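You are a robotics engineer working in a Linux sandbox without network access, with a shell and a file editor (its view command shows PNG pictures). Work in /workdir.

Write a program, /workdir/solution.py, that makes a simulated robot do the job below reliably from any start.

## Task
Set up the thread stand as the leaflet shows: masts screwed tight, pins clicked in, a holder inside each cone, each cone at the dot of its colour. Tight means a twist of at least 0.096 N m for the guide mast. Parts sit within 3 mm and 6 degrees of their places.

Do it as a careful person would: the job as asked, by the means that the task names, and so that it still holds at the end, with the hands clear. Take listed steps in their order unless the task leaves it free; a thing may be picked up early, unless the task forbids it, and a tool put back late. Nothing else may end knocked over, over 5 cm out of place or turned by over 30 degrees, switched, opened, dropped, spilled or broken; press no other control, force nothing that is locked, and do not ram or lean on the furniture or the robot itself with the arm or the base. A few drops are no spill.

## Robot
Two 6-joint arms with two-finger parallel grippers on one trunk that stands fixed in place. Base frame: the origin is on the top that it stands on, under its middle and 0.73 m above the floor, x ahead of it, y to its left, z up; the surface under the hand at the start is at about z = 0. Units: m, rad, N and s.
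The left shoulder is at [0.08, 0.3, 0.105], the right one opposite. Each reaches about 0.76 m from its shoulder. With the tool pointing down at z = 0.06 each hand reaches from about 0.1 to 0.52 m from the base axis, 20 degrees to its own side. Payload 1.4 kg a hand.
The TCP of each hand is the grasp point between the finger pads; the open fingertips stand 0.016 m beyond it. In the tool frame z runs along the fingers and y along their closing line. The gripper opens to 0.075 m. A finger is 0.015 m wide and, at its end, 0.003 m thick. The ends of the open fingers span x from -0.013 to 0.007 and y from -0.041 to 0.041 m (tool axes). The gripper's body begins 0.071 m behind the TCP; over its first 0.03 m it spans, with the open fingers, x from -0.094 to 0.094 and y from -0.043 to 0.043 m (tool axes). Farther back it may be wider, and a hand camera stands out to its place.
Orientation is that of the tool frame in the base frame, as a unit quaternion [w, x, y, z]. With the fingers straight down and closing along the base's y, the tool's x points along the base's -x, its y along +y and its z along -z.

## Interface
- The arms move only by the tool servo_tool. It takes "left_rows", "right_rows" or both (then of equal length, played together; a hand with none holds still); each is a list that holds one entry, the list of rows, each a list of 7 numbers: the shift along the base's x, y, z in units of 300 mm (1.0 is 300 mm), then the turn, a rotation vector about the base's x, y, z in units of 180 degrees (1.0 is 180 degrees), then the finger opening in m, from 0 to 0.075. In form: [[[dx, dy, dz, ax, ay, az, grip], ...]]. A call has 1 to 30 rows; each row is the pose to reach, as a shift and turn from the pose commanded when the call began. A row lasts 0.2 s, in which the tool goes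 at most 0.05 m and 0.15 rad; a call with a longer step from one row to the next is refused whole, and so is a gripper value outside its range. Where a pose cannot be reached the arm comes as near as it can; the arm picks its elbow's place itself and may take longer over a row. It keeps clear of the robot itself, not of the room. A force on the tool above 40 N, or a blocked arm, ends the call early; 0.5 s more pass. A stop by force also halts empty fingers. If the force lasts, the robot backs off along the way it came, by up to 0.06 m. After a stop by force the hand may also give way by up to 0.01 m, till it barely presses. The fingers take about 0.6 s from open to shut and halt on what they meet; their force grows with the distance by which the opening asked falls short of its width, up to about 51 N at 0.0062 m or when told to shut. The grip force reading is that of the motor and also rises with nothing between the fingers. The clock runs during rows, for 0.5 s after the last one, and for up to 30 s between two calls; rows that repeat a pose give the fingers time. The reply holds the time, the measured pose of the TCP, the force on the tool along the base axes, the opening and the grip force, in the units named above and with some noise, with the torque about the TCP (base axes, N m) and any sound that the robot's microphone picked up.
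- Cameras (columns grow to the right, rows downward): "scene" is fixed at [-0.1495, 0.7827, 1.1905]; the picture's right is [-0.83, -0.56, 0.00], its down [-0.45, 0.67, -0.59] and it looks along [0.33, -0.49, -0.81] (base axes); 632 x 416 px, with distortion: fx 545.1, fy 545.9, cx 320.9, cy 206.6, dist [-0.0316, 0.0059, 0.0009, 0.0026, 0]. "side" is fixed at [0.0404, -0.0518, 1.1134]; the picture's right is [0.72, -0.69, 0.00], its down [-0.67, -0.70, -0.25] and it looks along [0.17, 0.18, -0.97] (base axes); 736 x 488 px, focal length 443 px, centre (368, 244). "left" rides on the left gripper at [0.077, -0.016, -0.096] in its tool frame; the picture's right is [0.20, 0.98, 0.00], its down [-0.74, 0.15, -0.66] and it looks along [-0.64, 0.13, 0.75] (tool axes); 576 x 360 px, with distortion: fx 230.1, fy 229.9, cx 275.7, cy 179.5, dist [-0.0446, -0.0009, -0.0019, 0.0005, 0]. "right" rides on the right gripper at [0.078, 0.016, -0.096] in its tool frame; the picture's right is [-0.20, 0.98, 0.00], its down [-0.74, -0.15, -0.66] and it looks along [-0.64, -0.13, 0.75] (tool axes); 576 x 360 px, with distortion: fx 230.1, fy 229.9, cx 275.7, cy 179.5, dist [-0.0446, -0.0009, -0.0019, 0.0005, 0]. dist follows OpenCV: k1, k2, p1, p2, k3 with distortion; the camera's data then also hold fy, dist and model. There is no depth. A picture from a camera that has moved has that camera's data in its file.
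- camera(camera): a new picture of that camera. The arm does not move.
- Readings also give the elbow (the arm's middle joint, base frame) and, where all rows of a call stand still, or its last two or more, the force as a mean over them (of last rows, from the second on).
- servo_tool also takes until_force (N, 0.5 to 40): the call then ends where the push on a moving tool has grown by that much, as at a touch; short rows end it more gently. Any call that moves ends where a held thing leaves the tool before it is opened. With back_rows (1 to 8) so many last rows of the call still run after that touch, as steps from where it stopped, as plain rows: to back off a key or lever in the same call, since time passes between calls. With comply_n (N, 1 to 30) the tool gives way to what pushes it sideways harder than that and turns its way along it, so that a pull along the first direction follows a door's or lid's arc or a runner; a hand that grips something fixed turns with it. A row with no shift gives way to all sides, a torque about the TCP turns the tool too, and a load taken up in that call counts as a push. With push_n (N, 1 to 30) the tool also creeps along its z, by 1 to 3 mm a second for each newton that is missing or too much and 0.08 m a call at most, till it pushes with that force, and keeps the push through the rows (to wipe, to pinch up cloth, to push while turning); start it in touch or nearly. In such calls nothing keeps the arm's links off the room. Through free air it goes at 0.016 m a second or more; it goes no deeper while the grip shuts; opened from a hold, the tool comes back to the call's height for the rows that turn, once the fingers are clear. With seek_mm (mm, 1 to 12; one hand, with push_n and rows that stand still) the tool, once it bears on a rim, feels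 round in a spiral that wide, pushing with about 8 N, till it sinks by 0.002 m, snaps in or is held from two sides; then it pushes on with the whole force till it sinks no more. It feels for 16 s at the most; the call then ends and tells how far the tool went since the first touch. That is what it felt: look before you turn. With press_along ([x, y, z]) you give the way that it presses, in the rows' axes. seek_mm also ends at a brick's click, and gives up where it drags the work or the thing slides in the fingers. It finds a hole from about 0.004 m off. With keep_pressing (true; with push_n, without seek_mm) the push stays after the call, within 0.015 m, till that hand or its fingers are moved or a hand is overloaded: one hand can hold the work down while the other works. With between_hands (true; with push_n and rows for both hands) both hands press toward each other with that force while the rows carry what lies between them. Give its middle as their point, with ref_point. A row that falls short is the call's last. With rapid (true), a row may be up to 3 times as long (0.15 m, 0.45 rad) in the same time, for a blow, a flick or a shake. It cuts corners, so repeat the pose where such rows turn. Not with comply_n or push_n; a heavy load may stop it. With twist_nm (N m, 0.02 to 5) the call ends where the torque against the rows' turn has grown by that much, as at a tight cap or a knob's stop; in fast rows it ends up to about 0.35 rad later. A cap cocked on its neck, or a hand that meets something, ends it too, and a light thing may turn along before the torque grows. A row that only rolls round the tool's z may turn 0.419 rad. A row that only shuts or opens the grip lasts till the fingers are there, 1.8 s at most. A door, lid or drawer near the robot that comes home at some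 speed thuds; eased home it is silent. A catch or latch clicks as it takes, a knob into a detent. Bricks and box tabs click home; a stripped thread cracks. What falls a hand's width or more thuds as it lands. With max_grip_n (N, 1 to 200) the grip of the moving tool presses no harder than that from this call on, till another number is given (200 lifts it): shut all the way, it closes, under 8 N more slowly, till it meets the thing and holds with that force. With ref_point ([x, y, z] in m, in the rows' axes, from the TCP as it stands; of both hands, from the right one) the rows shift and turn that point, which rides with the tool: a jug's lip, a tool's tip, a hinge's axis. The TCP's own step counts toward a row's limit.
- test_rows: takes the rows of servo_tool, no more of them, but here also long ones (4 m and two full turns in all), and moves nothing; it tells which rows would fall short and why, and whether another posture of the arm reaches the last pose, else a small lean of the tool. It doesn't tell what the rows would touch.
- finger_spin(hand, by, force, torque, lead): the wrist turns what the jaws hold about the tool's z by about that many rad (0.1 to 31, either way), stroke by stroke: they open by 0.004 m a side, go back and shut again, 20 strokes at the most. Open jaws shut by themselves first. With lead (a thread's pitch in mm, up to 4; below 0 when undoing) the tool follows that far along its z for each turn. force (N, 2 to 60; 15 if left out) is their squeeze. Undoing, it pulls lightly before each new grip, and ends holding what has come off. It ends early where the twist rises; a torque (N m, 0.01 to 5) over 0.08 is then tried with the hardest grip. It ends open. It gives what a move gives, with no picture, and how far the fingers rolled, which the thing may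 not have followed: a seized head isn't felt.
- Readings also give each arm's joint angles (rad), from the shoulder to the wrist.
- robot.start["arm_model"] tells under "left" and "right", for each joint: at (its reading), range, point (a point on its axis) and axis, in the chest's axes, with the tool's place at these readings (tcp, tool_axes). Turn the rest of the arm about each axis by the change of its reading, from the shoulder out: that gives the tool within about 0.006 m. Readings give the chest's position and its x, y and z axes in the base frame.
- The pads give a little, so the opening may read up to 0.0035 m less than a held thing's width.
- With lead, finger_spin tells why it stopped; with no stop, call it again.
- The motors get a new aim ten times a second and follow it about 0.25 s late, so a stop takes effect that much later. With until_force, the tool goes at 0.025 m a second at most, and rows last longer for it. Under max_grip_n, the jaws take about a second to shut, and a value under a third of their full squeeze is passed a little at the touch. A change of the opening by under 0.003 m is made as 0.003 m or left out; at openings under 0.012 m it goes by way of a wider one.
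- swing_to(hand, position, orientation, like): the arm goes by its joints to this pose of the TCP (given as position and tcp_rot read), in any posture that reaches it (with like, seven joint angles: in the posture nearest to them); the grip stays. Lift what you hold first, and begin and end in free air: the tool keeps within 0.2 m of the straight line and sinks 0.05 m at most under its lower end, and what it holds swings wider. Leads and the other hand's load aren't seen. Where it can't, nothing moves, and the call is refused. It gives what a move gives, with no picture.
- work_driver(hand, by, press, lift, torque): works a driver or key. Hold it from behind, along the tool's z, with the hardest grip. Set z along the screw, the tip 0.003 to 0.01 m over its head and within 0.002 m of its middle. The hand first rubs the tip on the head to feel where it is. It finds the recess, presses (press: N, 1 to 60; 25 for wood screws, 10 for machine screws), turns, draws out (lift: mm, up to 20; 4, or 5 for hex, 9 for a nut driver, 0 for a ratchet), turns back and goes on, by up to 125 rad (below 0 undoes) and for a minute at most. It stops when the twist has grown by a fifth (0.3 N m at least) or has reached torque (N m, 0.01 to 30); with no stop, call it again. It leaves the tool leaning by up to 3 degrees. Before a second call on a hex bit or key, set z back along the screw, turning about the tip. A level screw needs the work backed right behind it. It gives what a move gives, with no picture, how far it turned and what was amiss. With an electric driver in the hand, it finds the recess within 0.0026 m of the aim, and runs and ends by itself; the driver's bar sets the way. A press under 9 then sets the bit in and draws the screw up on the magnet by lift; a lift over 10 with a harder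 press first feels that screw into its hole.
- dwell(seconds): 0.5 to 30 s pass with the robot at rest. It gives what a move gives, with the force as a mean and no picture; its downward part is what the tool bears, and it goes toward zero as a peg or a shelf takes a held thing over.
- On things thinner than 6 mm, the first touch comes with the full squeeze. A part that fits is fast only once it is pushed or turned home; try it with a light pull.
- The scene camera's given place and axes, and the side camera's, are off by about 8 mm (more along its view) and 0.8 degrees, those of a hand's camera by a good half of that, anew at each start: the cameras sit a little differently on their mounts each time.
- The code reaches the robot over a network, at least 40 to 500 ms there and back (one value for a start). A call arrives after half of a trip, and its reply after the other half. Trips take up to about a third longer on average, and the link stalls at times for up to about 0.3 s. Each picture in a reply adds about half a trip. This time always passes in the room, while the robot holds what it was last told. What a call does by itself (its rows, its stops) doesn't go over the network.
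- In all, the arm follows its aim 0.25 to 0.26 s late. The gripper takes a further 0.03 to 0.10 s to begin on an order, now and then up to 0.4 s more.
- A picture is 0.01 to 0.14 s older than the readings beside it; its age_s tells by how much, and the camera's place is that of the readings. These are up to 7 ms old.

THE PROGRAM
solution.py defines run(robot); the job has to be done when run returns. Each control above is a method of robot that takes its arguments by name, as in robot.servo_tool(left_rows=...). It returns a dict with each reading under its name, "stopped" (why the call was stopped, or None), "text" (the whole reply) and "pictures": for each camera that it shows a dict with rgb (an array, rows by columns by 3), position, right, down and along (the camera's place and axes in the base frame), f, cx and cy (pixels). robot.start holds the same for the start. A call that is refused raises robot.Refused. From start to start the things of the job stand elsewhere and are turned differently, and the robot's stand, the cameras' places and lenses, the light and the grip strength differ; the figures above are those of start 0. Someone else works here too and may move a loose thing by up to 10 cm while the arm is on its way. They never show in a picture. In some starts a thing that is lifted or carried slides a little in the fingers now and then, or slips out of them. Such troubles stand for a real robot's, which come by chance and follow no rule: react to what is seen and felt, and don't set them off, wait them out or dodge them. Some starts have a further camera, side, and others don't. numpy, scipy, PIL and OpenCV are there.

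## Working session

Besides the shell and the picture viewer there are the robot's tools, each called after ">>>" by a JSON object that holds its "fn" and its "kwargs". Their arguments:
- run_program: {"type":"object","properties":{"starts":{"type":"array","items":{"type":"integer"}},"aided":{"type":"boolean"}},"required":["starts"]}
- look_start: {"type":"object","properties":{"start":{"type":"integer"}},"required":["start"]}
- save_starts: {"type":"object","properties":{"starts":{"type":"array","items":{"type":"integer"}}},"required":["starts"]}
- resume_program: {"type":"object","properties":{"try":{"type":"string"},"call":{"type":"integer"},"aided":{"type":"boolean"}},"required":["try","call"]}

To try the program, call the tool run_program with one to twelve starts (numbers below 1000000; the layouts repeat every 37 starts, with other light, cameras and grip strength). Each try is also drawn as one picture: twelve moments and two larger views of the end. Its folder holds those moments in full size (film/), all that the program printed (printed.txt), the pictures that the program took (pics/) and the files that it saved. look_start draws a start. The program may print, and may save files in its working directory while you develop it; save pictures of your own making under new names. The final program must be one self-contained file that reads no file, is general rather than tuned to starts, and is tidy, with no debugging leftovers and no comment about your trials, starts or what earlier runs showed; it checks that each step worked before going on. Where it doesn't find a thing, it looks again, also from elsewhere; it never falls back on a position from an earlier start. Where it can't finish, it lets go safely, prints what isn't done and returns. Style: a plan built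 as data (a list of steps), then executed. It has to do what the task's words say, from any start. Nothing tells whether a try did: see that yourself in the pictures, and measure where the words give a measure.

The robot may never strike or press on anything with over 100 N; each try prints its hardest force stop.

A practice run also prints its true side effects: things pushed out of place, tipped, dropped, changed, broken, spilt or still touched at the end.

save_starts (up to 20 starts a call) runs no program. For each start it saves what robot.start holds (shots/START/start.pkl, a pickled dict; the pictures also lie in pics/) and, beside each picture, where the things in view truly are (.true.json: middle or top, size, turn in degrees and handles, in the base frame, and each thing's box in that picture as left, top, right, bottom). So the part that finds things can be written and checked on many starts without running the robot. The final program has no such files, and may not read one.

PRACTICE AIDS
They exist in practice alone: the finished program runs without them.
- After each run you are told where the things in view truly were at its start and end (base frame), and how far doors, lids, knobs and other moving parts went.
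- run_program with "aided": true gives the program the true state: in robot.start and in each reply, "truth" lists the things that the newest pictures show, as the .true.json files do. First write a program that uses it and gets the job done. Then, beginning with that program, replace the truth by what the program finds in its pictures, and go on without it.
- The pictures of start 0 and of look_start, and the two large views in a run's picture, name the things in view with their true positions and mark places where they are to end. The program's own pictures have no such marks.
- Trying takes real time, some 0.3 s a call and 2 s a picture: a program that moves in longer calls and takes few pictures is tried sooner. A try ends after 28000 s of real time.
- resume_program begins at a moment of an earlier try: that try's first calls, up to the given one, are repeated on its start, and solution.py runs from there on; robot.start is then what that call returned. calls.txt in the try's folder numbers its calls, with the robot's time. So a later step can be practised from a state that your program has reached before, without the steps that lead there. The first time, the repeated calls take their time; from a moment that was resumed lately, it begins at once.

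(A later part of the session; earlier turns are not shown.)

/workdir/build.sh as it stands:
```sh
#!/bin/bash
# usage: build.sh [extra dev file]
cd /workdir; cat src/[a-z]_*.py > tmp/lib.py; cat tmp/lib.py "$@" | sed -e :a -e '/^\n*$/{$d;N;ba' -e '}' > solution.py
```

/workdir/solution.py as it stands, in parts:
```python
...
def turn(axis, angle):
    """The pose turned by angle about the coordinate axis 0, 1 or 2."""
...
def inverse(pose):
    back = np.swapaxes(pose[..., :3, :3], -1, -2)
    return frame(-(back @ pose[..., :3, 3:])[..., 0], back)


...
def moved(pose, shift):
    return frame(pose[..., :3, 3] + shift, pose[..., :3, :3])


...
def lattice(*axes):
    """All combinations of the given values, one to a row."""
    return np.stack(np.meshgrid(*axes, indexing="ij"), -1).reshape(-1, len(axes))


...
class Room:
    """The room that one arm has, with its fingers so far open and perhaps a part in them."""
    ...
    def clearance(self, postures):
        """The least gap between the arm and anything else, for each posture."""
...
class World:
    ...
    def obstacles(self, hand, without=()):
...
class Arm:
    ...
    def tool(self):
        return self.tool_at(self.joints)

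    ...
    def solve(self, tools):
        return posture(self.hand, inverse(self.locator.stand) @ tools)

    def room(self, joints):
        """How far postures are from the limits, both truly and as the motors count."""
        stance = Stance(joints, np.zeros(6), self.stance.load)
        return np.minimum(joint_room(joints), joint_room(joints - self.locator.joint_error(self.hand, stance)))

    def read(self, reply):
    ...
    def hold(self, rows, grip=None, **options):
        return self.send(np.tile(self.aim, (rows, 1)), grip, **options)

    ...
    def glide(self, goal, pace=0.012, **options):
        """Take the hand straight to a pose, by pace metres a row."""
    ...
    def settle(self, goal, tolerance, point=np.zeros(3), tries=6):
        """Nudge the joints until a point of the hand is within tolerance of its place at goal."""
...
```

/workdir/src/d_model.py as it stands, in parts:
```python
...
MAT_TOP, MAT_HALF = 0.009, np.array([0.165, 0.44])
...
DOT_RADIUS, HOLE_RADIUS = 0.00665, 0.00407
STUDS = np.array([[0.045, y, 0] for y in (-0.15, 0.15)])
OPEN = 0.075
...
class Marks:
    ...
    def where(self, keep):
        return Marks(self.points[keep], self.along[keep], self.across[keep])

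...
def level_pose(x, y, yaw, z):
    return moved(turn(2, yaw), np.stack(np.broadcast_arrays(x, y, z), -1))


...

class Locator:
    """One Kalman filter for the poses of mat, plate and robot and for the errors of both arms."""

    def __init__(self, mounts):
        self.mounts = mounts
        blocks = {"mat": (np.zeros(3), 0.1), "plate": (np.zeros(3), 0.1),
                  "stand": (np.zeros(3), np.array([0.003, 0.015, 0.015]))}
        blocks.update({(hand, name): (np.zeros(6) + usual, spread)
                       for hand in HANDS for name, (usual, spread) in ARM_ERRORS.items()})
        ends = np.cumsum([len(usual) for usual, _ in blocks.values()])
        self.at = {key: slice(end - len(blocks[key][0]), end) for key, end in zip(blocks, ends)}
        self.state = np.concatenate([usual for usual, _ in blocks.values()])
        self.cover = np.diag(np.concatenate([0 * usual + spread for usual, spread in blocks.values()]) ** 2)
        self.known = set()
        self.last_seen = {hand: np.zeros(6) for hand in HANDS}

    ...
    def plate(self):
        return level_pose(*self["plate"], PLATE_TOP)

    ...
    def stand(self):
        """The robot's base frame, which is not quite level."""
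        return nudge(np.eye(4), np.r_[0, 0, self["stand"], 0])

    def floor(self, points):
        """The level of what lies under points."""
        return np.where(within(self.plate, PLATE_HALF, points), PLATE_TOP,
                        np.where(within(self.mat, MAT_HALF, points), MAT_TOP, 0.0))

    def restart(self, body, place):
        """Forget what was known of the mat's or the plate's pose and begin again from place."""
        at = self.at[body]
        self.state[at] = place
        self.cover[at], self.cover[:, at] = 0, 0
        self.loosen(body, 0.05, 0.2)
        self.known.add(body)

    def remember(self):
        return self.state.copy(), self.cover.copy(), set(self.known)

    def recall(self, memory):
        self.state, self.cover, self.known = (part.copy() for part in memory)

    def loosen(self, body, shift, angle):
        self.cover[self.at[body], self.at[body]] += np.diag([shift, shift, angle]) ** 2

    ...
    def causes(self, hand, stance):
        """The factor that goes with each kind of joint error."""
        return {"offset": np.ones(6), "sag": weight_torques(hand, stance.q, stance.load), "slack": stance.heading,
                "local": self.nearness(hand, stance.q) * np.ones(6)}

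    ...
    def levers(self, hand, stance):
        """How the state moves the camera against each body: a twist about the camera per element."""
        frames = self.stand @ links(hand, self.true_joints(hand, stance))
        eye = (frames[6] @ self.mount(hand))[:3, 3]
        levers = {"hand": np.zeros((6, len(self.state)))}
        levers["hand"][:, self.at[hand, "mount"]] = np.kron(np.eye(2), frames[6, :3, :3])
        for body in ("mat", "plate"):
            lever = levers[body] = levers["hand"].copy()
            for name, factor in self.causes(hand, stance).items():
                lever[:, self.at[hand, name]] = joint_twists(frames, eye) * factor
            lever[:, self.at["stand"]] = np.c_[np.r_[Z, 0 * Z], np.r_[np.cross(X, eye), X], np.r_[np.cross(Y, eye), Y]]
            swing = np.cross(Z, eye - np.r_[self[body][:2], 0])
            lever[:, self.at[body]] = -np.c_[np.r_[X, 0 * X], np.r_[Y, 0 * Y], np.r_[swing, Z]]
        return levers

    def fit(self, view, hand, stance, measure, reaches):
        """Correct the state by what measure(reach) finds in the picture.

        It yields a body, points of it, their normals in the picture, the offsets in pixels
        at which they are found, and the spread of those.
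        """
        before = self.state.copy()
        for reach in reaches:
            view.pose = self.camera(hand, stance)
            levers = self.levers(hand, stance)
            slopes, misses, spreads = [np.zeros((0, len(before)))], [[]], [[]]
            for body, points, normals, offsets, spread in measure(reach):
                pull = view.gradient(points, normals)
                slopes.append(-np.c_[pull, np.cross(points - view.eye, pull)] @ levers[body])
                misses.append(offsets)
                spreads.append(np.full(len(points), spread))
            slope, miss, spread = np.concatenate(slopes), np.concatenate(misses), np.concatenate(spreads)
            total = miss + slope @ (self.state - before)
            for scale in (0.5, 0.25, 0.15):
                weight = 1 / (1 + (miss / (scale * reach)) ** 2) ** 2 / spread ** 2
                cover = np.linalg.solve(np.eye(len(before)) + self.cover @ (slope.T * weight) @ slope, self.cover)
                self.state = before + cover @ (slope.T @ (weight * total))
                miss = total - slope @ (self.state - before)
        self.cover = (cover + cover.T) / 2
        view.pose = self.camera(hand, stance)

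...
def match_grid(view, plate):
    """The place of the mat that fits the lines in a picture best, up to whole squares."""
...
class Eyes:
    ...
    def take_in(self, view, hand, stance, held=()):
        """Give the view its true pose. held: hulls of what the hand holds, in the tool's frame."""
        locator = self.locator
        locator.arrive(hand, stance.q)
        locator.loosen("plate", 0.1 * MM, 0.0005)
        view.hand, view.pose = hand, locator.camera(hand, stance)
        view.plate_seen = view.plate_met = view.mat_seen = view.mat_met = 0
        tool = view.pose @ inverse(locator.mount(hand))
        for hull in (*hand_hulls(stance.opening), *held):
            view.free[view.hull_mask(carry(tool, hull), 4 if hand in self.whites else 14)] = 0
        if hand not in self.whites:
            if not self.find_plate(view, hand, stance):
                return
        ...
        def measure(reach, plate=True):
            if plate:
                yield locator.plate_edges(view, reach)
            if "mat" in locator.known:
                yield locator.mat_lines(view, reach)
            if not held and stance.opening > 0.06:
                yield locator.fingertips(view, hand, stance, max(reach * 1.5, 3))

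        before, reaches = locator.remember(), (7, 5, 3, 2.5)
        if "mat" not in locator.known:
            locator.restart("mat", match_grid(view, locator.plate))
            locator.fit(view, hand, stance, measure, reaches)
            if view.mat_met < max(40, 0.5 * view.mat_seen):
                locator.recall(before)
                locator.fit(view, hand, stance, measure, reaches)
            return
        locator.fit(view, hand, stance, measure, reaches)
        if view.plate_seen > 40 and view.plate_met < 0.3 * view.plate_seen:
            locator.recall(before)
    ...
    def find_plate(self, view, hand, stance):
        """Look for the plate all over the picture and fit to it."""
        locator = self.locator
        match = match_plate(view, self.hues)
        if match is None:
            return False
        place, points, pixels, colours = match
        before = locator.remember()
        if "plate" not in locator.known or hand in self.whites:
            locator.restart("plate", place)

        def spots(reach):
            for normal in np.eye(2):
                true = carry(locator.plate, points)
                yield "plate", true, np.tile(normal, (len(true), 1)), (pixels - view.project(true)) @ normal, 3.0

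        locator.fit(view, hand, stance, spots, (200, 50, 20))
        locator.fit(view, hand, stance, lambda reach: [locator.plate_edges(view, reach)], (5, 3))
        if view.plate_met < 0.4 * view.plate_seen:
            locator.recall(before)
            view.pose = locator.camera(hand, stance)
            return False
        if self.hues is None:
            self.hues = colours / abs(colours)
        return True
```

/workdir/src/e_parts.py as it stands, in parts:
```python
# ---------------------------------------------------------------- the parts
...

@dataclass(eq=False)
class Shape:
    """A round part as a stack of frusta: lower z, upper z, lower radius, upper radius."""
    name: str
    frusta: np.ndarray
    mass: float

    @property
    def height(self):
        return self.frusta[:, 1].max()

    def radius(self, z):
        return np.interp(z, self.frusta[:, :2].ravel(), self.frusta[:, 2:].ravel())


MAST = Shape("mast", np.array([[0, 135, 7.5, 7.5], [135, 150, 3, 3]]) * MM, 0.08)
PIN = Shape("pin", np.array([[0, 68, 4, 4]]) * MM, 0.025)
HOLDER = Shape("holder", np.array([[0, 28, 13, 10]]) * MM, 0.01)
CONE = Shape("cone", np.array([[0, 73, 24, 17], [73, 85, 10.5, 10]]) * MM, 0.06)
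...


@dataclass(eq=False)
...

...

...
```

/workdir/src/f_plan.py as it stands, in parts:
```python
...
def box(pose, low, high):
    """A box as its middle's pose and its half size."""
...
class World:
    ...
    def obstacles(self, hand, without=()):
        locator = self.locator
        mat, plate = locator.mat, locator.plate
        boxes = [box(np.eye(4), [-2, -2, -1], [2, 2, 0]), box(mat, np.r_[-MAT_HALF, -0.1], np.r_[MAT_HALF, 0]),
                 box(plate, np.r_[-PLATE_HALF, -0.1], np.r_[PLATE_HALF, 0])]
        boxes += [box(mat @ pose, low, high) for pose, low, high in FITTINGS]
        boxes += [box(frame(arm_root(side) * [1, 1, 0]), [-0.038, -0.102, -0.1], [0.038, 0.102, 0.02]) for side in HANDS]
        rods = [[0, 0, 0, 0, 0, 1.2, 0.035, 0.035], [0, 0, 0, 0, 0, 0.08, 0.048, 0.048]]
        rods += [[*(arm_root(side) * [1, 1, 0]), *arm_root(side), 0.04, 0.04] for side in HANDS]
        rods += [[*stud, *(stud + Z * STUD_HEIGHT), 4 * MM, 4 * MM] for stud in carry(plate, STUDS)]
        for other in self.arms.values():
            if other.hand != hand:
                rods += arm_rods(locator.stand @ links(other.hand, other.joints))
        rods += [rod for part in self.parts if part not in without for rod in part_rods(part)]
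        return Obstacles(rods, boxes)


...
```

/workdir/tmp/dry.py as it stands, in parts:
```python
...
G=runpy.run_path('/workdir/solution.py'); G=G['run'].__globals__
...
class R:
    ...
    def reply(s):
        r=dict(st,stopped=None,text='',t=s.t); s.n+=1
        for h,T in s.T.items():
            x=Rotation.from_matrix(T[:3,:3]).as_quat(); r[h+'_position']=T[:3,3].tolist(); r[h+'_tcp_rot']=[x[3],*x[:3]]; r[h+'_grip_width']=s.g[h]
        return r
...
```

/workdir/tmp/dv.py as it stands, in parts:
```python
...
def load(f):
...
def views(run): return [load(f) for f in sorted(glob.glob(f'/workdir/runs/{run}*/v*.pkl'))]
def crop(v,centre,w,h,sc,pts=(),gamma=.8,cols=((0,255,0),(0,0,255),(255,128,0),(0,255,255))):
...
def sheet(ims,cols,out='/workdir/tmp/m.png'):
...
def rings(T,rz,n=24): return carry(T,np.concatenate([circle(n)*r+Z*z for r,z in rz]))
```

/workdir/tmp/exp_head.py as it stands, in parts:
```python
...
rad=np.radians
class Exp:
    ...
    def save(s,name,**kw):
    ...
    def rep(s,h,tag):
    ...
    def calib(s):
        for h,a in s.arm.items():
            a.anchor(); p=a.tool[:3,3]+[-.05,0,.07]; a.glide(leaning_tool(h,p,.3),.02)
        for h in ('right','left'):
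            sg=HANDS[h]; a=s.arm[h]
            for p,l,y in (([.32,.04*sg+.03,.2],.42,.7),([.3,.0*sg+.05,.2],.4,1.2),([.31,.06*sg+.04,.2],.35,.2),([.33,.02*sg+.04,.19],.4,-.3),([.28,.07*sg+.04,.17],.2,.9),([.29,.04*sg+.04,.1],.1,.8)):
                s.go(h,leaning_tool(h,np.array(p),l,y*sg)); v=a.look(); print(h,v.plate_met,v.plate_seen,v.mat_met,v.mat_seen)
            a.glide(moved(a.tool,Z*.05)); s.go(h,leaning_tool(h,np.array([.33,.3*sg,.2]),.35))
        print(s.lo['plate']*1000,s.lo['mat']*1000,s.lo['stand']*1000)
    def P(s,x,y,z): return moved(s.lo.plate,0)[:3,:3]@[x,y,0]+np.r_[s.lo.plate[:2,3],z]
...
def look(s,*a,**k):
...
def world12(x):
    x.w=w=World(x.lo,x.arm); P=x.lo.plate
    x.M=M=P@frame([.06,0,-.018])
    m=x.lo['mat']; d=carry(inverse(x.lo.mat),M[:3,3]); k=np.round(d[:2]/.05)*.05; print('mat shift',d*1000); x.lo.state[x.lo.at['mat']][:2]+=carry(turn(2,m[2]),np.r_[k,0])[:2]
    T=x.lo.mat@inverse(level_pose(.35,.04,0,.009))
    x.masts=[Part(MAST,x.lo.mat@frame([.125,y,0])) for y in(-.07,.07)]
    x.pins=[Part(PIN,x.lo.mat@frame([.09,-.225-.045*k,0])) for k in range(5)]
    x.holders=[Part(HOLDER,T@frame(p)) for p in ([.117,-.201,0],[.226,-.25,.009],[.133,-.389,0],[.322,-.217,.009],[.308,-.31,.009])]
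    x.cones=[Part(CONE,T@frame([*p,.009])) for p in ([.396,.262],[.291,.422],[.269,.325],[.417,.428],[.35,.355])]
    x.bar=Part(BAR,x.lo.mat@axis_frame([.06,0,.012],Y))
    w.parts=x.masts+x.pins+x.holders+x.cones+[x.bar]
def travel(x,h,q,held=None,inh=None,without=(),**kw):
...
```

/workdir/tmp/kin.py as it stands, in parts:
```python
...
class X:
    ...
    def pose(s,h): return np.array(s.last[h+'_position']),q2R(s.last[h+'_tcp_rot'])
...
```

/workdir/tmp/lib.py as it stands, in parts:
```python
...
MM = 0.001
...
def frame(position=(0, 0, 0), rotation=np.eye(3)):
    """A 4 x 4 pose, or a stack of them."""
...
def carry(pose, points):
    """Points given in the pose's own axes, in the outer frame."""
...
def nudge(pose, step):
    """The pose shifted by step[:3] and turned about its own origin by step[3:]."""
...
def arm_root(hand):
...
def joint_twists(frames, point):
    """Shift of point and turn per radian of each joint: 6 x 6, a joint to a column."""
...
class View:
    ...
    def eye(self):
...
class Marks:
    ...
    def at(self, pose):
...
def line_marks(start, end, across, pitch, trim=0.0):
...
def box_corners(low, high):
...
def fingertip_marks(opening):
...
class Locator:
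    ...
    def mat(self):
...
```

View /workdir/tmp/m.png

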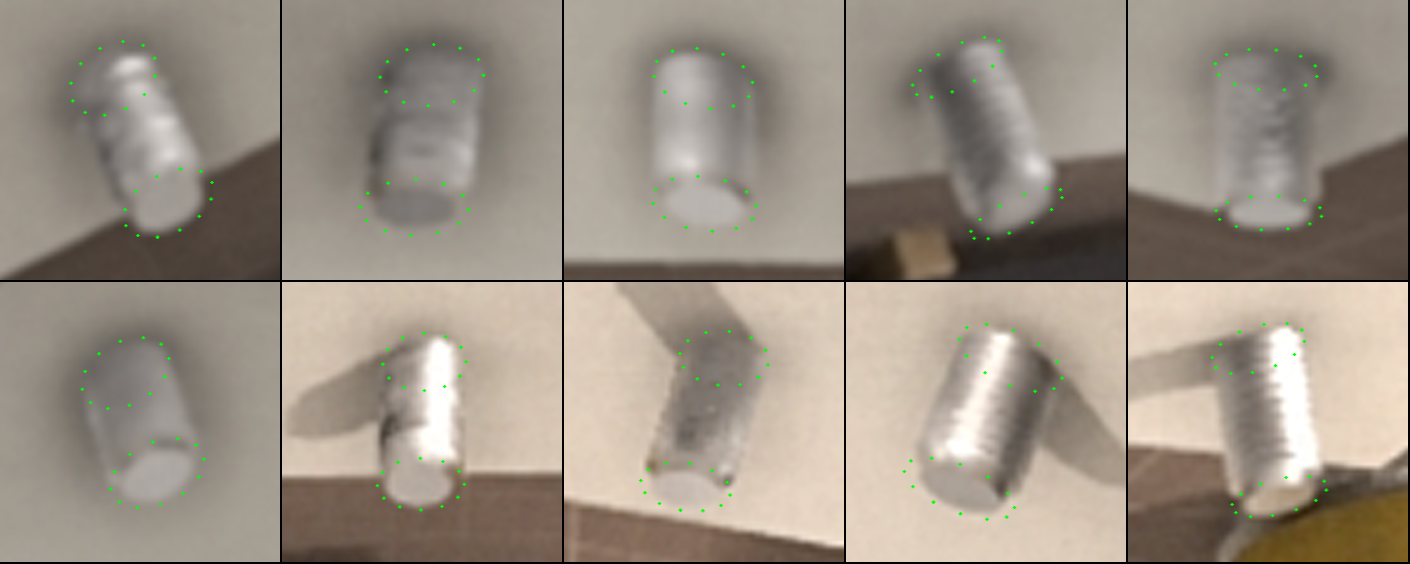

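View /workdir/tmp/m1.png

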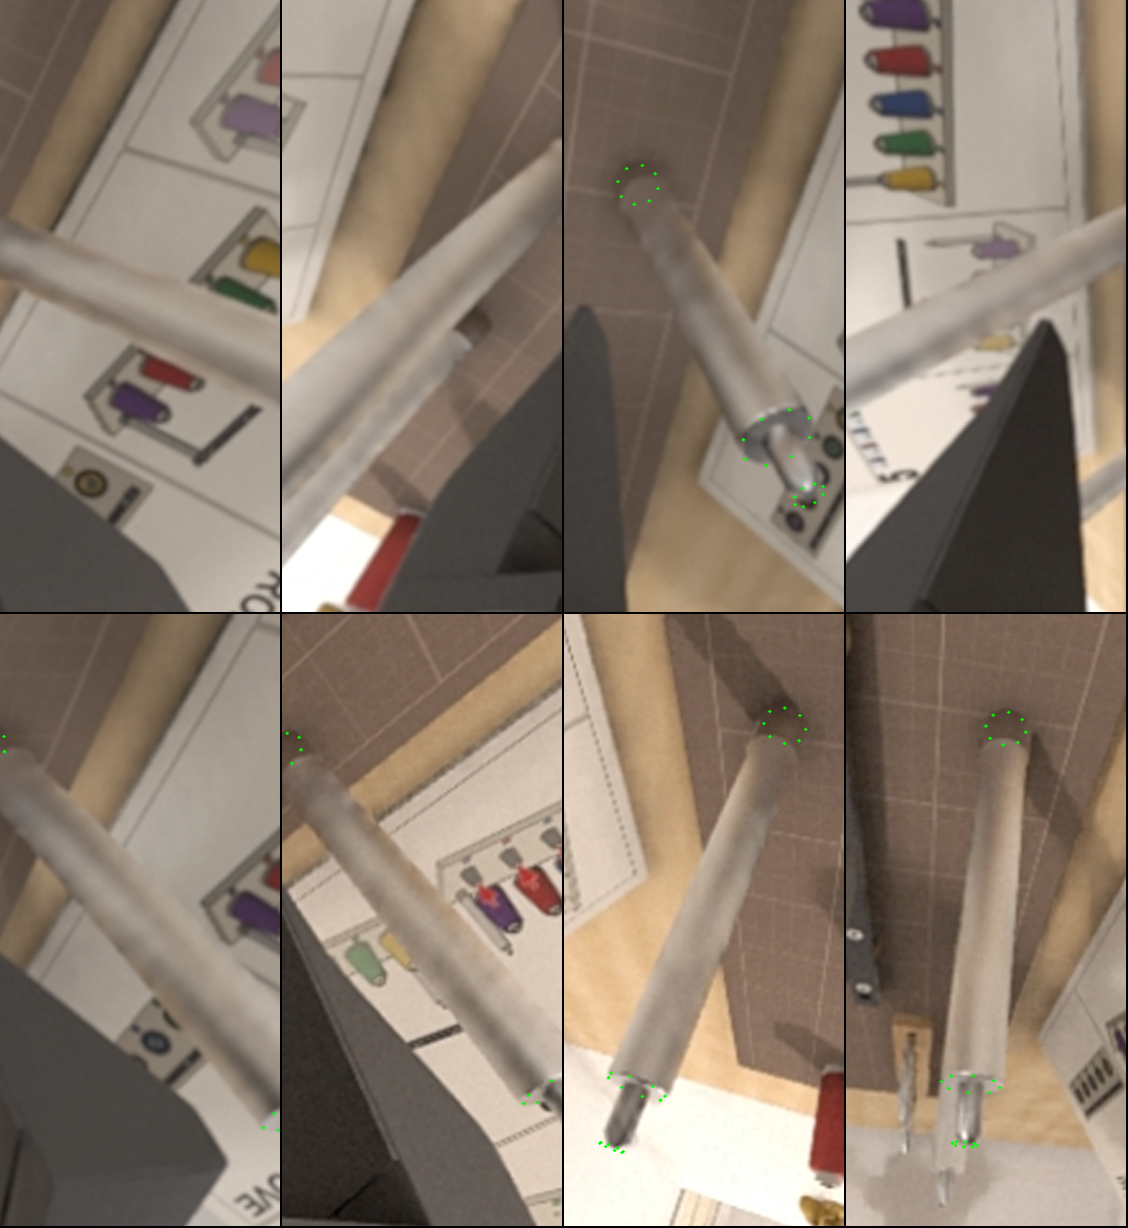

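```bash
cd /workdir/tmp && cat > t8.py <<'EOF'
from dv import *
V=views('013')
ims=[]
for i in range(12,18):
    v=V[i]; P=np.concatenate([rings(v.mat@frame([.09,-.225-.045*k,0]),[(.004,.012),(.004,.068)],8) for k in range(5)])
    B=carry(v.mat,np.concatenate([line_marks([x,-.43,.012],[x,-.2,.012],X,.01).points for x in(.075,.105)]))
    ims.append(crop(v,carry(v.mat,[.09,-.27,.04]),180,150,2.5,[P,B]))
sheet(ims,3)
ims=[]
for i in range(18,23):
    v=V[i]; T=v.mat@frame([.226-.35,-.25-.04,0])
    ims.append(crop(v,carry(T,[0,0,.014]),80,80,3.5,[rings(T,[(.013,0),(.01,.028)],12)]))
for i in (23,24):
    v=V[i]; T=v.mat@frame([.06,-.15,.016])
    ims.append(crop(v,carry(T,[0,0.01,0]),100,80,2.8,[np.r_[rings(T,[(.0035,0)],12),carry(T,box_corners([-.008,-.015,-.008],[.008,.315,0]))]]))
for i in (32,33,34):
    v=V[i]; T=v.mat@frame([.35-.35,.355-.04,0])
    ims.append(crop(v,carry(T,[0,0,.04]),140,140,2,[rings(T,[(.024,0),(.017,.073),(.01,.085)],12)]))
sheet(ims,5,'/workdir/tmp/m1.png')
EOF
python3 t8.py
```

```text
(no output)
```

View /workdir/tmp/m.png

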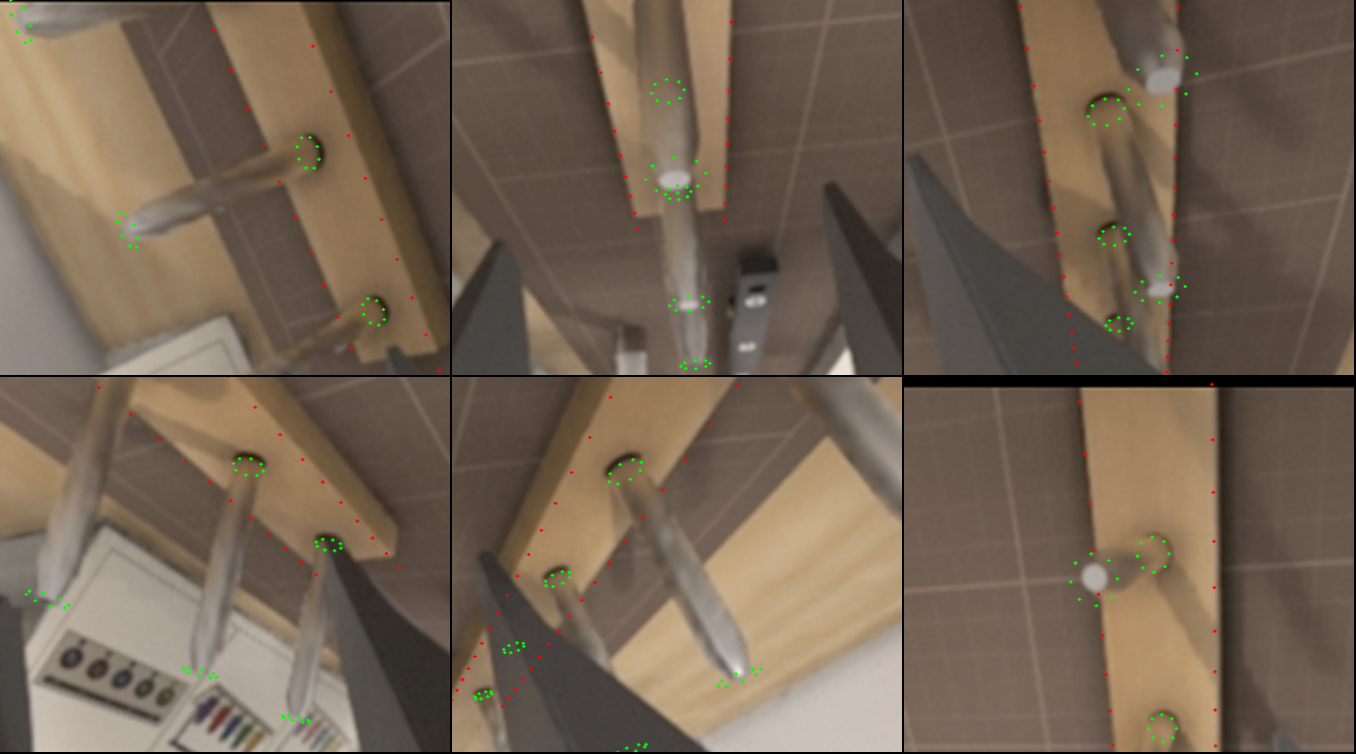

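View /workdir/tmp/m1.png

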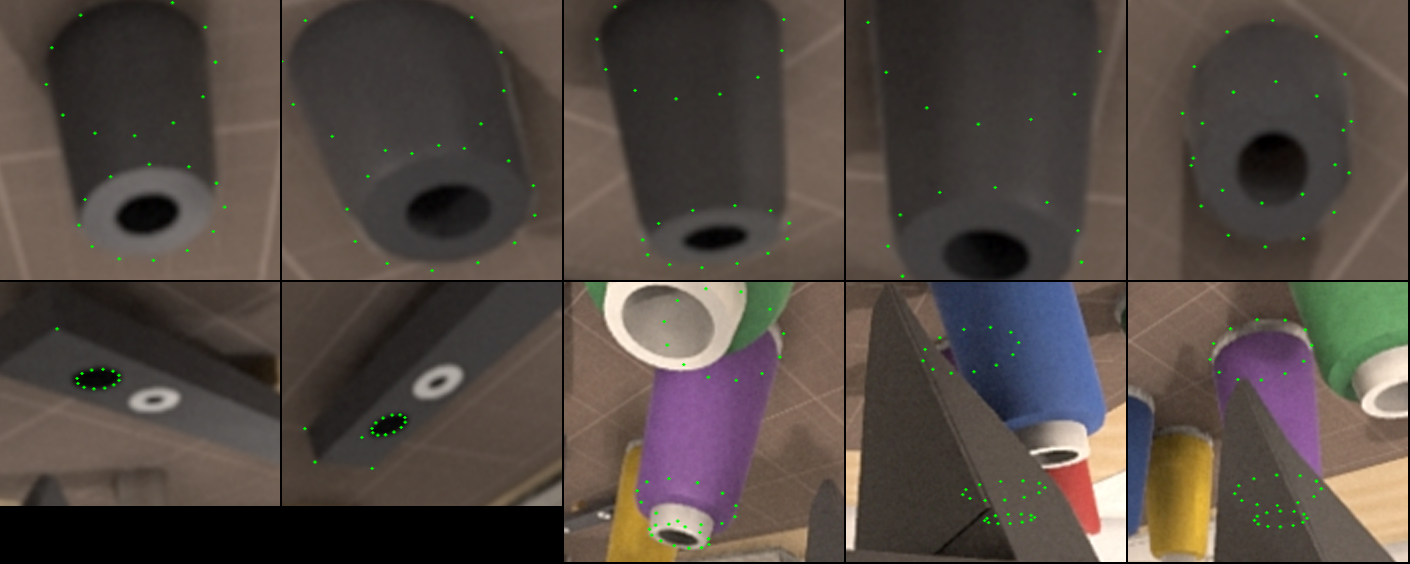

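```bash
cd /workdir
python3 - <<'EOF'
s=open('src/d_model.py').read()
s=s.replace("[[0.045, y, 0]","[[0.042, y, 0]"); open('src/d_model.py','w').write(s)
s=open('src/e_parts.py').read()
s=s.replace("[[0, 68, 4, 4]]","[[0, 60, 4, 4], [60, 68, 4, 2.2]]").replace("[[0, 28, 13, 10]]","[[0, 28, 13, 9]]"); open('src/e_parts.py','w').write(s)
EOF
cat >> tmp/exp_head.py <<'EOF'
PAD=np.array([-.0025,0,.004])
def grip_pose(s,lean,spin): return turn(2,spin)@frame(np.multiply.outer(s,Z))@turn(1,np.pi-lean)@frame(-PAD)
def options(x,h,P,G,lift,opening,without=(),back=.04):
    a=x.arm[h]; T=P@G; Q=a.solve(np.stack([T,moved(T,Z*lift),T@frame(-Z*back)],1)); room=a.room(Q.reshape(-1,6)).reshape(-1,3).min(1); ok=room>.04
    c=np.full(len(T),-1.); c[ok]=Room(a,x.w.obstacles(h,without),opening).clearance(Q[ok].reshape(-1,6)).reshape(-1,3).min(1)
    return np.where(c>.003,np.minimum(room,.25)+np.minimum(c,.008)*10,-1)
def choose(x,h,part,goal,heights,leans,lift1,lift2,opening,sweep=None):
    spins=np.arange(36)*rad(10); L=lattice(heights,rad(np.array(leans)),spins); G=grip_pose(*L.T)
    A=options(x,h,part.pose,G,lift1,opening).reshape(-1,36); B=options(x,h,goal,G,lift2,opening,(part,)).reshape(-1,36)
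    if sweep: B=np.min([np.roll(B,k,1) for k in range(sweep+1)],0)
    sc=np.minimum(A.max(1),B.max(1))-.3*abs(L[::36,1]); sc[np.minimum(A.max(1),B.max(1))<0]=-9; i=sc.argmax(); G=G.reshape(-1,36,4,4)
    print('grasp s',L[i*36,0]*1000,'lean',L[i*36,1]*57.3,A[i].max(),B[i].max(),'spins ok',np.flatnonzero(B[i]>0)*10)
    return G[i,A[i].argmax()],G[i,B[i].argmax()]
def pick(x,h,part,G,opening,lift,grip=0.,**kw):
    a=x.arm[h]; T=part.pose@G; a.hold(1,opening); travel(x,h,a.solve(T@frame(-Z*.04))); a.look(); T=part.pose@G
    a.glide(T); a.look(); print('miss',a.settle(T,.001)*1000); a.look(); a.hold(2,grip,**kw); x.rep(h,'shut'); inh=inverse(a.tool)@part.pose
    d=carry(inh,Z*G[2,3]); print('in hand',d*1000); inh[1,3]-=d[1]; x.held=[carry(inh,box_corners([-1,-1,0],[1,1,1])*[part.shape.frusta[0,2]+.002,part.shape.frusta[0,2]+.002,part.shape.height])]
    a.look(x.held); a.glide(moved(a.tool,Z*lift),.008); x.rep(h,'lift'); a.look(x.held); return inh
EOF
cat > tmp/e5.py <<'EOF'
def run(robot):
    x=Exp(robot,'/workdir/tmp/s_cal2.pkl'); world12(x); h='right'; a=x.arm[h]; m=x.masts[0]
    goal=lambda: x.lo.plate@frame(STUDS[0])
    G1,G2=choose(x,h,m,goal(),[.09,.105,.12],range(-40,41,5),.03,.025,.04,9)
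    inh=pick(x,h,m,G1,.04,.03); f=inh[:3,3]; inh=inverse(G2)@inverse(inverse(G1)@inverse(G1@inverse(G2)))*0+inh
    spin=G1@inverse(G2); inh=inh@spin
    T=lambda z,sp=0: goal()@turn(2,sp)@frame(Z*z)@inverse(inh)
    def foot():
        P=inverse(goal())@a.tool@inh; return f'foot {P[:3,3]*1000} tilt {P[:2,2]*57.3} spin {np.arctan2(P[1,0],P[0,0])*57.3:.1f}'
    travel(x,h,a.solve(T(.025)),m,inh); a.look(x.held); a.glide(T(.018),.003); a.look(x.held); print('miss',a.settle(T(.018),.0008,f)*1000); a.look(x.held); x.rep(h,foot())
    x.save('/workdir/tmp/s_mast.pkl',inh=inh,held=x.held)
    for k in range(8):
        a.glide(T(.018-.003*(k+1))); x.rep(h,foot())
        if carry(inverse(goal())@a.tool,f)[2]>.018-.003*(k+1)+.004: break
    a.look(x.held)
    x.save('/workdir/tmp/s_mast2.pkl',inh=inh,held=x.held)
EOF
./build.sh tmp/exp_head.py tmp/e5.py; sed -i "s/text='',t=s.t/text='t:',t=s.t/" tmp/dry.py; python3 tmp/dry.py /workdir/tmp/s_cal2.pkl | cut -c1-150
```

```text
mat shift [0.  0.1 0. ]
grasp s 90.0 lean 25.00184153481877 0.33 0.33 spins ok [ 50  60  70  80  90 100 110]
miss 0.6478027792136946
shut t 9.799999999999999 p [462.1 -21.1 102.5] F [-1.0, 0.3, 0.1] M [0.01, -0.02, 0.03] g 0.0 0.0 None []
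in hand [-3.3  0.1  2.6]
lift t 11.299999999999999 p [461.9 -21.4 127.1] F [-1.0, 0.3, 0.1] M [0.01, -0.02, 0.03] g 0.0 0.0 None []
miss 0.6063321426584228
foot [ 0.2  0.3 17.3] tilt [-0.2  0.2] spin -0.6 t 18.899999999999995 p [ 323.5 -106.8  137.8] F [-1.0, 0.3, 0.1] M [0.01, -0.02, 0.03] g 0.0 0.0 None
foot [ 0.9 -0.1 14. ] tilt [-0.3  0.3] spin -0.0 t 19.799999999999994 p [ 323.9 -107.   134.5] F [-1.0, 0.3, 0.1] M [0.01, -0.02, 0.03] g 0.0 0.0 None
foot [ 0.8 -0.1 10.9] tilt [-0.3  0.3] spin -0.0 t 20.699999999999992 p [ 323.9 -107.   131.5] F [-1.0, 0.3, 0.1] M [0.01, -0.02, 0.03] g 0.0 0.0 None
foot [ 0.8 -0.1  8. ] tilt [-0.3  0.3] spin -0.0 t 21.59999999999999 p [ 323.9 -107.   128.5] F [-1.0, 0.3, 0.1] M [0.01, -0.02, 0.03] g 0.0 0.0 None 
foot [ 0.8 -0.1  5. ] tilt [-0.3  0.3] spin -0.0 t 22.49999999999999 p [ 323.9 -107.   125.5] F [-1.0, 0.3, 0.1] M [0.01, -0.02, 0.03] g 0.0 0.0 None 
foot [ 0.8 -0.1  2. ] tilt [-0.3  0.3] spin -0.0 t 23.399999999999988 p [ 323.9 -107.   122.5] F [-1.0, 0.3, 0.1] M [0.01, -0.02, 0.03] g 0.0 0.0 None
foot [ 0.8 -0.1 -1. ] tilt [-0.3  0.3] spin -0.0 t 24.299999999999986 p [ 323.8 -107.   119.5] F [-1.0, 0.3, 0.1] M [0.01, -0.02, 0.03] g 0.0 0.0 None
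foot [ 0.8 -0.1 -4. ] tilt [-0.3  0.3] spin -0.0 t 25.199999999999985 p [ 323.8 -107.   116.5] F [-1.0, 0.3, 0.1] M [0.01, -0.02, 0.03] g 0.0 0.0 None
foot [ 0.8 -0.1 -7. ] tilt [-0.3  0.3] spin -0.0 t 26.099999999999984 p [ 323.8 -107.   113.5] F [-1.0, 0.3, 0.1] M [0.01, -0.02, 0.03] g 0.0 0.0 None
calls 20 t 26.099999999999984 cpu 0.5068719387054443
```

>>> {"fn": "resume_program", "kwargs": {"try": "008_start12", "call": 32}}

```text
start 12: the program ran to its end; ended at 81 s after 26 calls; force stops 0; side effects: cs mast1 is still touched; picture: runs/014_start12/film.png
truly, at the start (base frame, m): thread stand base middle [0.29, 0.04, 0.025], turned -90.0 degrees; cone holder middle [0.117, -0.201, 0.014], turned -143.0 degrees; thread cone middle [0.396, 0.262, 0.052], turned -15.0 degrees; cone holder middle [0.226, -0.25, 0.023], turned -1.0 degrees; thread cone middle [0.291, 0.422, 0.052], turned 86.0 degrees; cone holder middle [0.133, -0.389, 0.014], turned 141.0 degrees; thread cone middle [0.269, 0.325, 0.052], turned -27.0 degrees; cone holder middle [0.322, -0.217, 0.023], turned -171.0 degrees; thread cone middle [0.417, 0.428, 0.052], turned -114.0 degrees; cone holder middle [0.308, -0.31, 0.023], turned -3.0 degrees; thread cone middle [0.35, 0.355, 0.052], turned -90.0 degrees; thread guide bar middle [0.41, 0.04, 0.021], turned -90.0 degrees; spool pin middle [0.44, -0.185, 0.043], turned -90.0 degrees; spool pin middle [0.44, -0.23, 0.043], turned -90.0 degrees; spool pin middle [0.44, -0.275, 0.043], turned -90.0 degrees; spool pin middle [0.44, -0.32, 0.043], turned -90.0 degrees
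truly, at the end (base frame, m): thread stand base middle [0.29, 0.04, 0.025], turned -90.0 degrees; cone holder middle [0.117, -0.201, 0.014], turned -143.0 degrees; thread cone middle [0.396, 0.262, 0.052], turned -15.0 degrees; cone holder middle [0.226, -0.25, 0.023], turned -1.0 degrees; thread cone middle [0.291, 0.422, 0.052], turned 86.0 degrees; thread cone middle [0.269, 0.325, 0.052], turned -27.0 degrees; cone holder middle [0.322, -0.217, 0.023], turned -171.0 degrees; thread cone middle [0.417, 0.428, 0.052], turned -114.0 degrees; cone holder middle [0.308, -0.31, 0.023], turned -3.0 degrees; thread cone middle [0.35, 0.355, 0.052], turned -90.0 degrees; thread guide bar middle [0.41, 0.04, 0.021], turned -90.0 degrees; spool pin middle [0.44, -0.185, 0.043], turned -90.0 degrees; spool pin middle [0.44, -0.23, 0.043], turned -90.0 degrees; spool pin middle [0.44, -0.275, 0.043], turned -90.0 degrees; spool pin middle [0.44, -0.32, 0.043], turned -90.0 degrees; spool pin middle [0.44, -0.365, 0.043], turned -90.0 degrees
mat shift [0.  0.1 0. ]
grasp s 90.0 lean 25.00184153481877 0.33 0.33 spins ok [ 50  60  70  80  90 100 110]
miss 1.2554568315587613
shut t 68.6 p [460.9 -23.7 103. ] F [-8.5, -5.4, 0.1] M [-0.01, -0.02, -0.05] g 0.0151 51.3 None []
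in hand [-4.2  2.7  3.5]
lift t 70.5 p [459.8 -24.1 133.4] F [-8.0, -6.0, -5.2] M [-0.03, -0.06, 0.05] g 0.0151 50.7 None []
miss 0.5996987413772271
foot [-0.8  0.2 18.1] tilt [ 0.  -0.1] spin 0.4 t 78.0 p [ 319.5 -108.8  139.1] F [2.9, 2.6, 0.5] M [-0.1, 0.06, -0.08] g 0.0151 50.7 None []
saved /workdir/tmp/s_mast.pkl t 78.0
foot [-1.1 -0.4 15.7] tilt [ 0.3 -0. ] spin -0.3 t 79.2 p [ 319.6 -109.2  136.7] F [3.1, 3.3, 2.0] M [0.0, 0.08, 0.09] g 0.0151 50.7 None []
foot [-1.1 -0.4 13.7] tilt [-0.2 -0.2] spin -0.1 t 80.1 p [ 318.7 -109.5  134.7] F [2.8, 0.7, 4.0] M [-0.01, 0.12, -0.03] g 0.0151 50.9 None []
foot [-1.3 -0.3 13.1] tilt [-0.2 -0. ] spin 0.1 t 81.0 p [ 318.5 -109.1  134.1] F [-1.9, -1.9, 7.4] M [-0.06, 0.15, -0.03] g 0.0151 50.7 None []
saved /workdir/tmp/s_mast2.pkl t 81.0
```

```bash
cd /workdir/tmp && cat > t8.py <<'EOF'
from dv import *
V=views('014'); d=pickle.load(open('s_mast2.pkl','rb')); inh=d['inh']
ims=[]
for i,v in enumerate(V):
    T=v.mat@frame([.125,-.07,0]) if i<4 else v.tool@inh
    S=v.plate@frame(STUDS[0])
    print(i,(inverse(v.tool)@T)[:3,3]*1000, carry(inverse(v.tool)@T,Z*.09)*1000)
    ims.append(crop(v,carry(T,[0,0,.055]),150,190,2.3,[rings(T,[(.0075,0),(.0075,.04),(.0075,.08),(.0075,.12)],10),rings(S,[(.004,0),(.004,.014)],8),fingertip_marks(v.opening).at(v.tool).points[::2]]))
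sheet(ims[1:],4)
EOF
python3 t8.py
```

```text
0 [ 36.8  -2.7 126.9] [-1.5 -1.4 45.4]
1 [34.  -3.  85.3] [-3.9 -3.3  3.6]
2 [36.6 -4.1 86.9] [-1.7 -3.1  5.4]
3 [36.7 -1.8 86.6] [-1.6 -1.3  5.1]
4 [35.2 -0.5 87.3] [-3.1 -0.   5.8]
5 [35.2 -0.5 87.3] [-3.1 -0.   5.8]
6 [35.2 -0.5 87.3] [-3.1 -0.   5.8]
7 [35.2 -0.5 87.3] [-3.1 -0.   5.8]
8 [35.2 -0.5 87.3] [-3.1 -0.   5.8]
```

View /workdir/tmp/m.png

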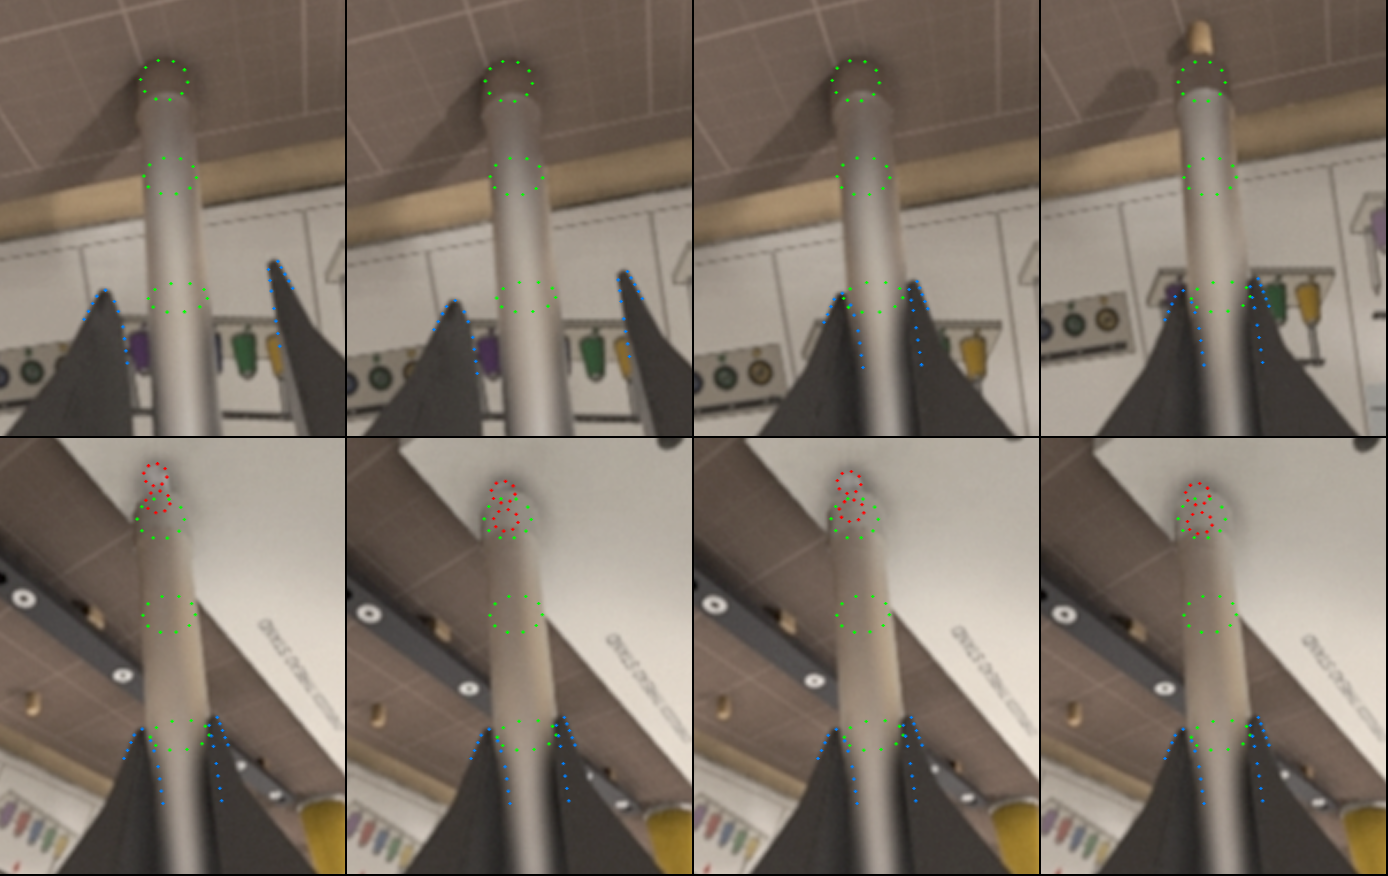

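```bash
cd /workdir && python3 - <<'EOF'
s=open('src/d_model.py').read()
def rep(a,b):
    global s
    assert s.count(a)==1,(s.count(a),a); s=s.replace(a,b)
rep('''    """One Kalman filter for the poses of mat, plate and robot and for the errors of both arms."""''',
'''    """One Kalman filter for the poses of plate and robot and for the errors of both arms.

    The mat stays where it is first seen: all else is reckoned from it.
    """''')
rep('''        blocks = {"mat": (np.zeros(3), 0.1), "plate": (np.zeros(3), 0.1),
                  "stand": (np.zeros(3), np.array([0.003, 0.015, 0.015]))}
''','''        blocks = {"plate": (np.zeros(3), 0.1), "stand": (np.zeros(6), np.array([0.03, 0.03, 0.003, 0.015, 0.015, 0.06]))}
''')
rep("        self.known = set()\n","        self.mat = None\n")
rep('''    @property
    def mat(self):
        return level_pose(*self["mat"], MAT_TOP)

''','')
rep('np.r_[0, 0, self["stand"], 0])','self["stand"])')
rep('''    def restart(self, body, place):
        """Forget what was known of the mat's or the plate's pose and begin again from place."""
        at = self.at[body]
        self.state[at] = place
        self.cover[at], self.cover[:, at] = 0, 0
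        self.loosen(body, 0.05, 0.2)
        self.known.add(body)
''','''    def restart_plate(self, place):
        """Forget what was known of the plate's pose and begin again from place."""
        at = self.at["plate"]
        self.state[at] = place
        self.cover[at], self.cover[:, at] = 0, 0
        self.loosen_plate(0.1, 0.3)
''')
rep("set(self.known)","self.mat")
rep("self.state, self.cover, self.known = (part.copy() for part in memory)","self.state, self.cover, self.mat = memory[0].copy(), memory[1].copy(), memory[2]")
rep('''    def loosen(self, body, shift, angle):
        self.cover[self.at[body], self.at[body]] +=''','''    def loosen_plate(self, shift, angle):
        self.cover[self.at["plate"], self.at["plate"]] +=''')
a=s.index('        levers = {"hand": np.zeros'); b=s.index('    def fit(')
s=s[:a]+'''        hand_lever = np.zeros((6, len(self.state)))
        hand_lever[:, self.at[hand, "mount"]] = np.kron(np.eye(2), frames[6, :3, :3])
        mat_lever = hand_lever.copy()
        for name, factor in self.causes(hand, stance).items():
            mat_lever[:, self.at[hand, name]] = joint_twists(frames, eye) * factor
        mat_lever[:, self.at["stand"]] = point_lever(eye - self["stand"][:3])
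        plate_lever = mat_lever.copy()
        plate_lever[:, self.at["plate"]] = -point_lever(eye - self.plate[:3, 3])[:, [0, 1, 5]]
        return {"hand": hand_lever, "mat": mat_lever, "plate": plate_lever}

'''+s[b:]
rep('locator.loosen("plate", 0.1 * MM, 0.0005)','locator.loosen_plate(0.1 * MM, 0.0005)')
rep('if "mat" in locator.known:','if locator.mat is not None:')
rep('''        if "mat" not in locator.known:
            locator.restart("mat", match_grid(view, locator.plate))''','''        if locator.mat is None:
            locator.mat = level_pose(*match_grid(view, locator.plate), MAT_TOP)''')
rep('''        if "plate" not in locator.known or hand in self.whites:
            locator.restart("plate", place)''','''        if not self.whites or hand in self.whites:
            locator.restart_plate(place)''')
rep('''class Locator:''','''def point_lever(offset):
    """How a twist about a point moves what lies at offset from it."""
    return np.block([[np.eye(3), np.cross(offset, np.eye(3))], [np.zeros((3, 3)), np.eye(3)]])


class Locator:''')
open('src/d_model.py','w').write(s)
s=open('src/f_plan.py').read()
rep("boxes += [box(frame(arm_root(side) * [1, 1, 0]),","boxes += [box(locator.stand @ frame(arm_root(side) * [1, 1, 0]),")
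open('src/f_plan.py','w').write(s)
s=open('tmp/exp_head.py').read()
rep("s.lo['mat']*1000,","s.lo.mat[:3,3]*1000,")
rep("m=x.lo['mat']; d=carry(inverse(x.lo.mat),M[:3,3]); k=np.round(d[:2]/.05)*.05; print('mat shift',d*1000); x.lo.state[x.lo.at['mat']][:2]+=carry(turn(2,m[2]),np.r_[k,0])[:2]","d=carry(inverse(x.lo.mat),M[:3,3]); k=np.round(d[:2]/.05)*.05; print('mat shift',d*1000); x.lo.mat=x.lo.mat@frame(np.r_[k,0])")
rep("a.look(); a.hold(2,grip,**kw); x.rep(h,'shut'); inh=inverse(a.tool)@part.pose","a.look(); print('miss',a.settle(T,.001)*1000); inh=inverse(a.tool)@part.pose; a.hold(2,grip,**kw); x.rep(h,'shut')")
rep("d=carry(inh,Z*G[2,3]); print('in hand',d*1000); inh[1,3]-=d[1];","d=carry(inh,Z*G[2,3]); print('in hand',d*1000,inh[:3,2]*1000); inh=nudge(inh,np.r_[0,0,0,np.cross(inh[:3,2],-Y*inh[1,2])]); inh[1,3]=0;")
open('tmp/exp_head.py','w').write(s)
s=open('src/e_parts.py').read()
rep("[[0, 135, 7.5, 7.5],","[[0, 16, 8.5, 8.5], [16, 135, 7.5, 7.5],")
open('src/e_parts.py','w').write(s)
s=open('tmp/e5.py').read()
rep("x=Exp(robot,'/workdir/tmp/s_cal2.pkl'); world12(x);","x=Exp(robot); x.calib(); world12(x); x.save('/workdir/tmp/s_cal2.pkl');")
rep("; inh=inverse(G2)@inverse(inverse(G1)@inverse(G1@inverse(G2)))*0+inh","")
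open('tmp/e5.py','w').write(s)
EOF
python3 -c "
import numpy as np
o=np.array([1.,2,3]); w=np.array([.3,.5,.7]); print(np.cross(o,np.eye(3))@w, np.cross(w,o))"
./build.sh tmp/exp_head.py tmp/e5.py; cat tmp/t1.py
```

```text
[ 0.1 -0.2  0.1] [ 0.1 -0.2  0.1]
import sys,pickle,time; sys.path.insert(0,'/workdir/tmp')
from lib import *
np.set_printoptions(precision=1,suppress=True,linewidth=200)
def rpose(r,h): q=r[h+'_tcp_rot']; return frame(r[h+'_position'],Rotation.from_quat([*q[1:],q[0]]).as_matrix())
def replay(run,S,verbose=True):
    st=pickle.load(open(f'/workdir/shots/{S}/start.pkl','rb')) if S<40 else None
    L=pickle.load(open(f'/workdir/runs/{run}/log.pkl','rb'))
    mounts={h:[inverse(rpose(r['read'],h))@View(r['pictures'][h]).pose for r in L if r['cam']==h][0] for h in HANDS}
    E=Eyes(mounts); out=[]
    for i,r in enumerate(L):
        h=r['cam']; v=View(r['pictures'][h]); q=posture(h,v.pose@inverse(mounts[h])); e=posture(h,frame(*r['cmd'][h]))-q
        s=Stance(q,np.clip(e/.003,-1,1),0,r['read'][h+'_grip_width']); pred=E.locator.camera(h,s); t=time.time(); E.take_in(v,h,s)
        d=twist(pred@inverse(mounts[h]),v.pose@inverse(mounts[h]))*1000; out.append(d)
        if verbose: print(i,h,v.plate_met,v.plate_seen,v.mat_met,v.mat_seen,d,round(time.time()-t,2))
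    lo=E.locator; out=np.array(out); print(run,'plate',lo['plate']*1000,'mat',lo['mat']*1000,'innov',np.r_[out[8:26],out[34:]].std(0))
    for h in HANDS:
        print(' ',h,*[f"{n} {lo[h,n]*1000}" for n in('offset','sag','slack','mount')])
    return E
if __name__=='__main__':
    replay('004_start12',12); replay('004_start13',13,0); replay('004_start49',49,0)
```

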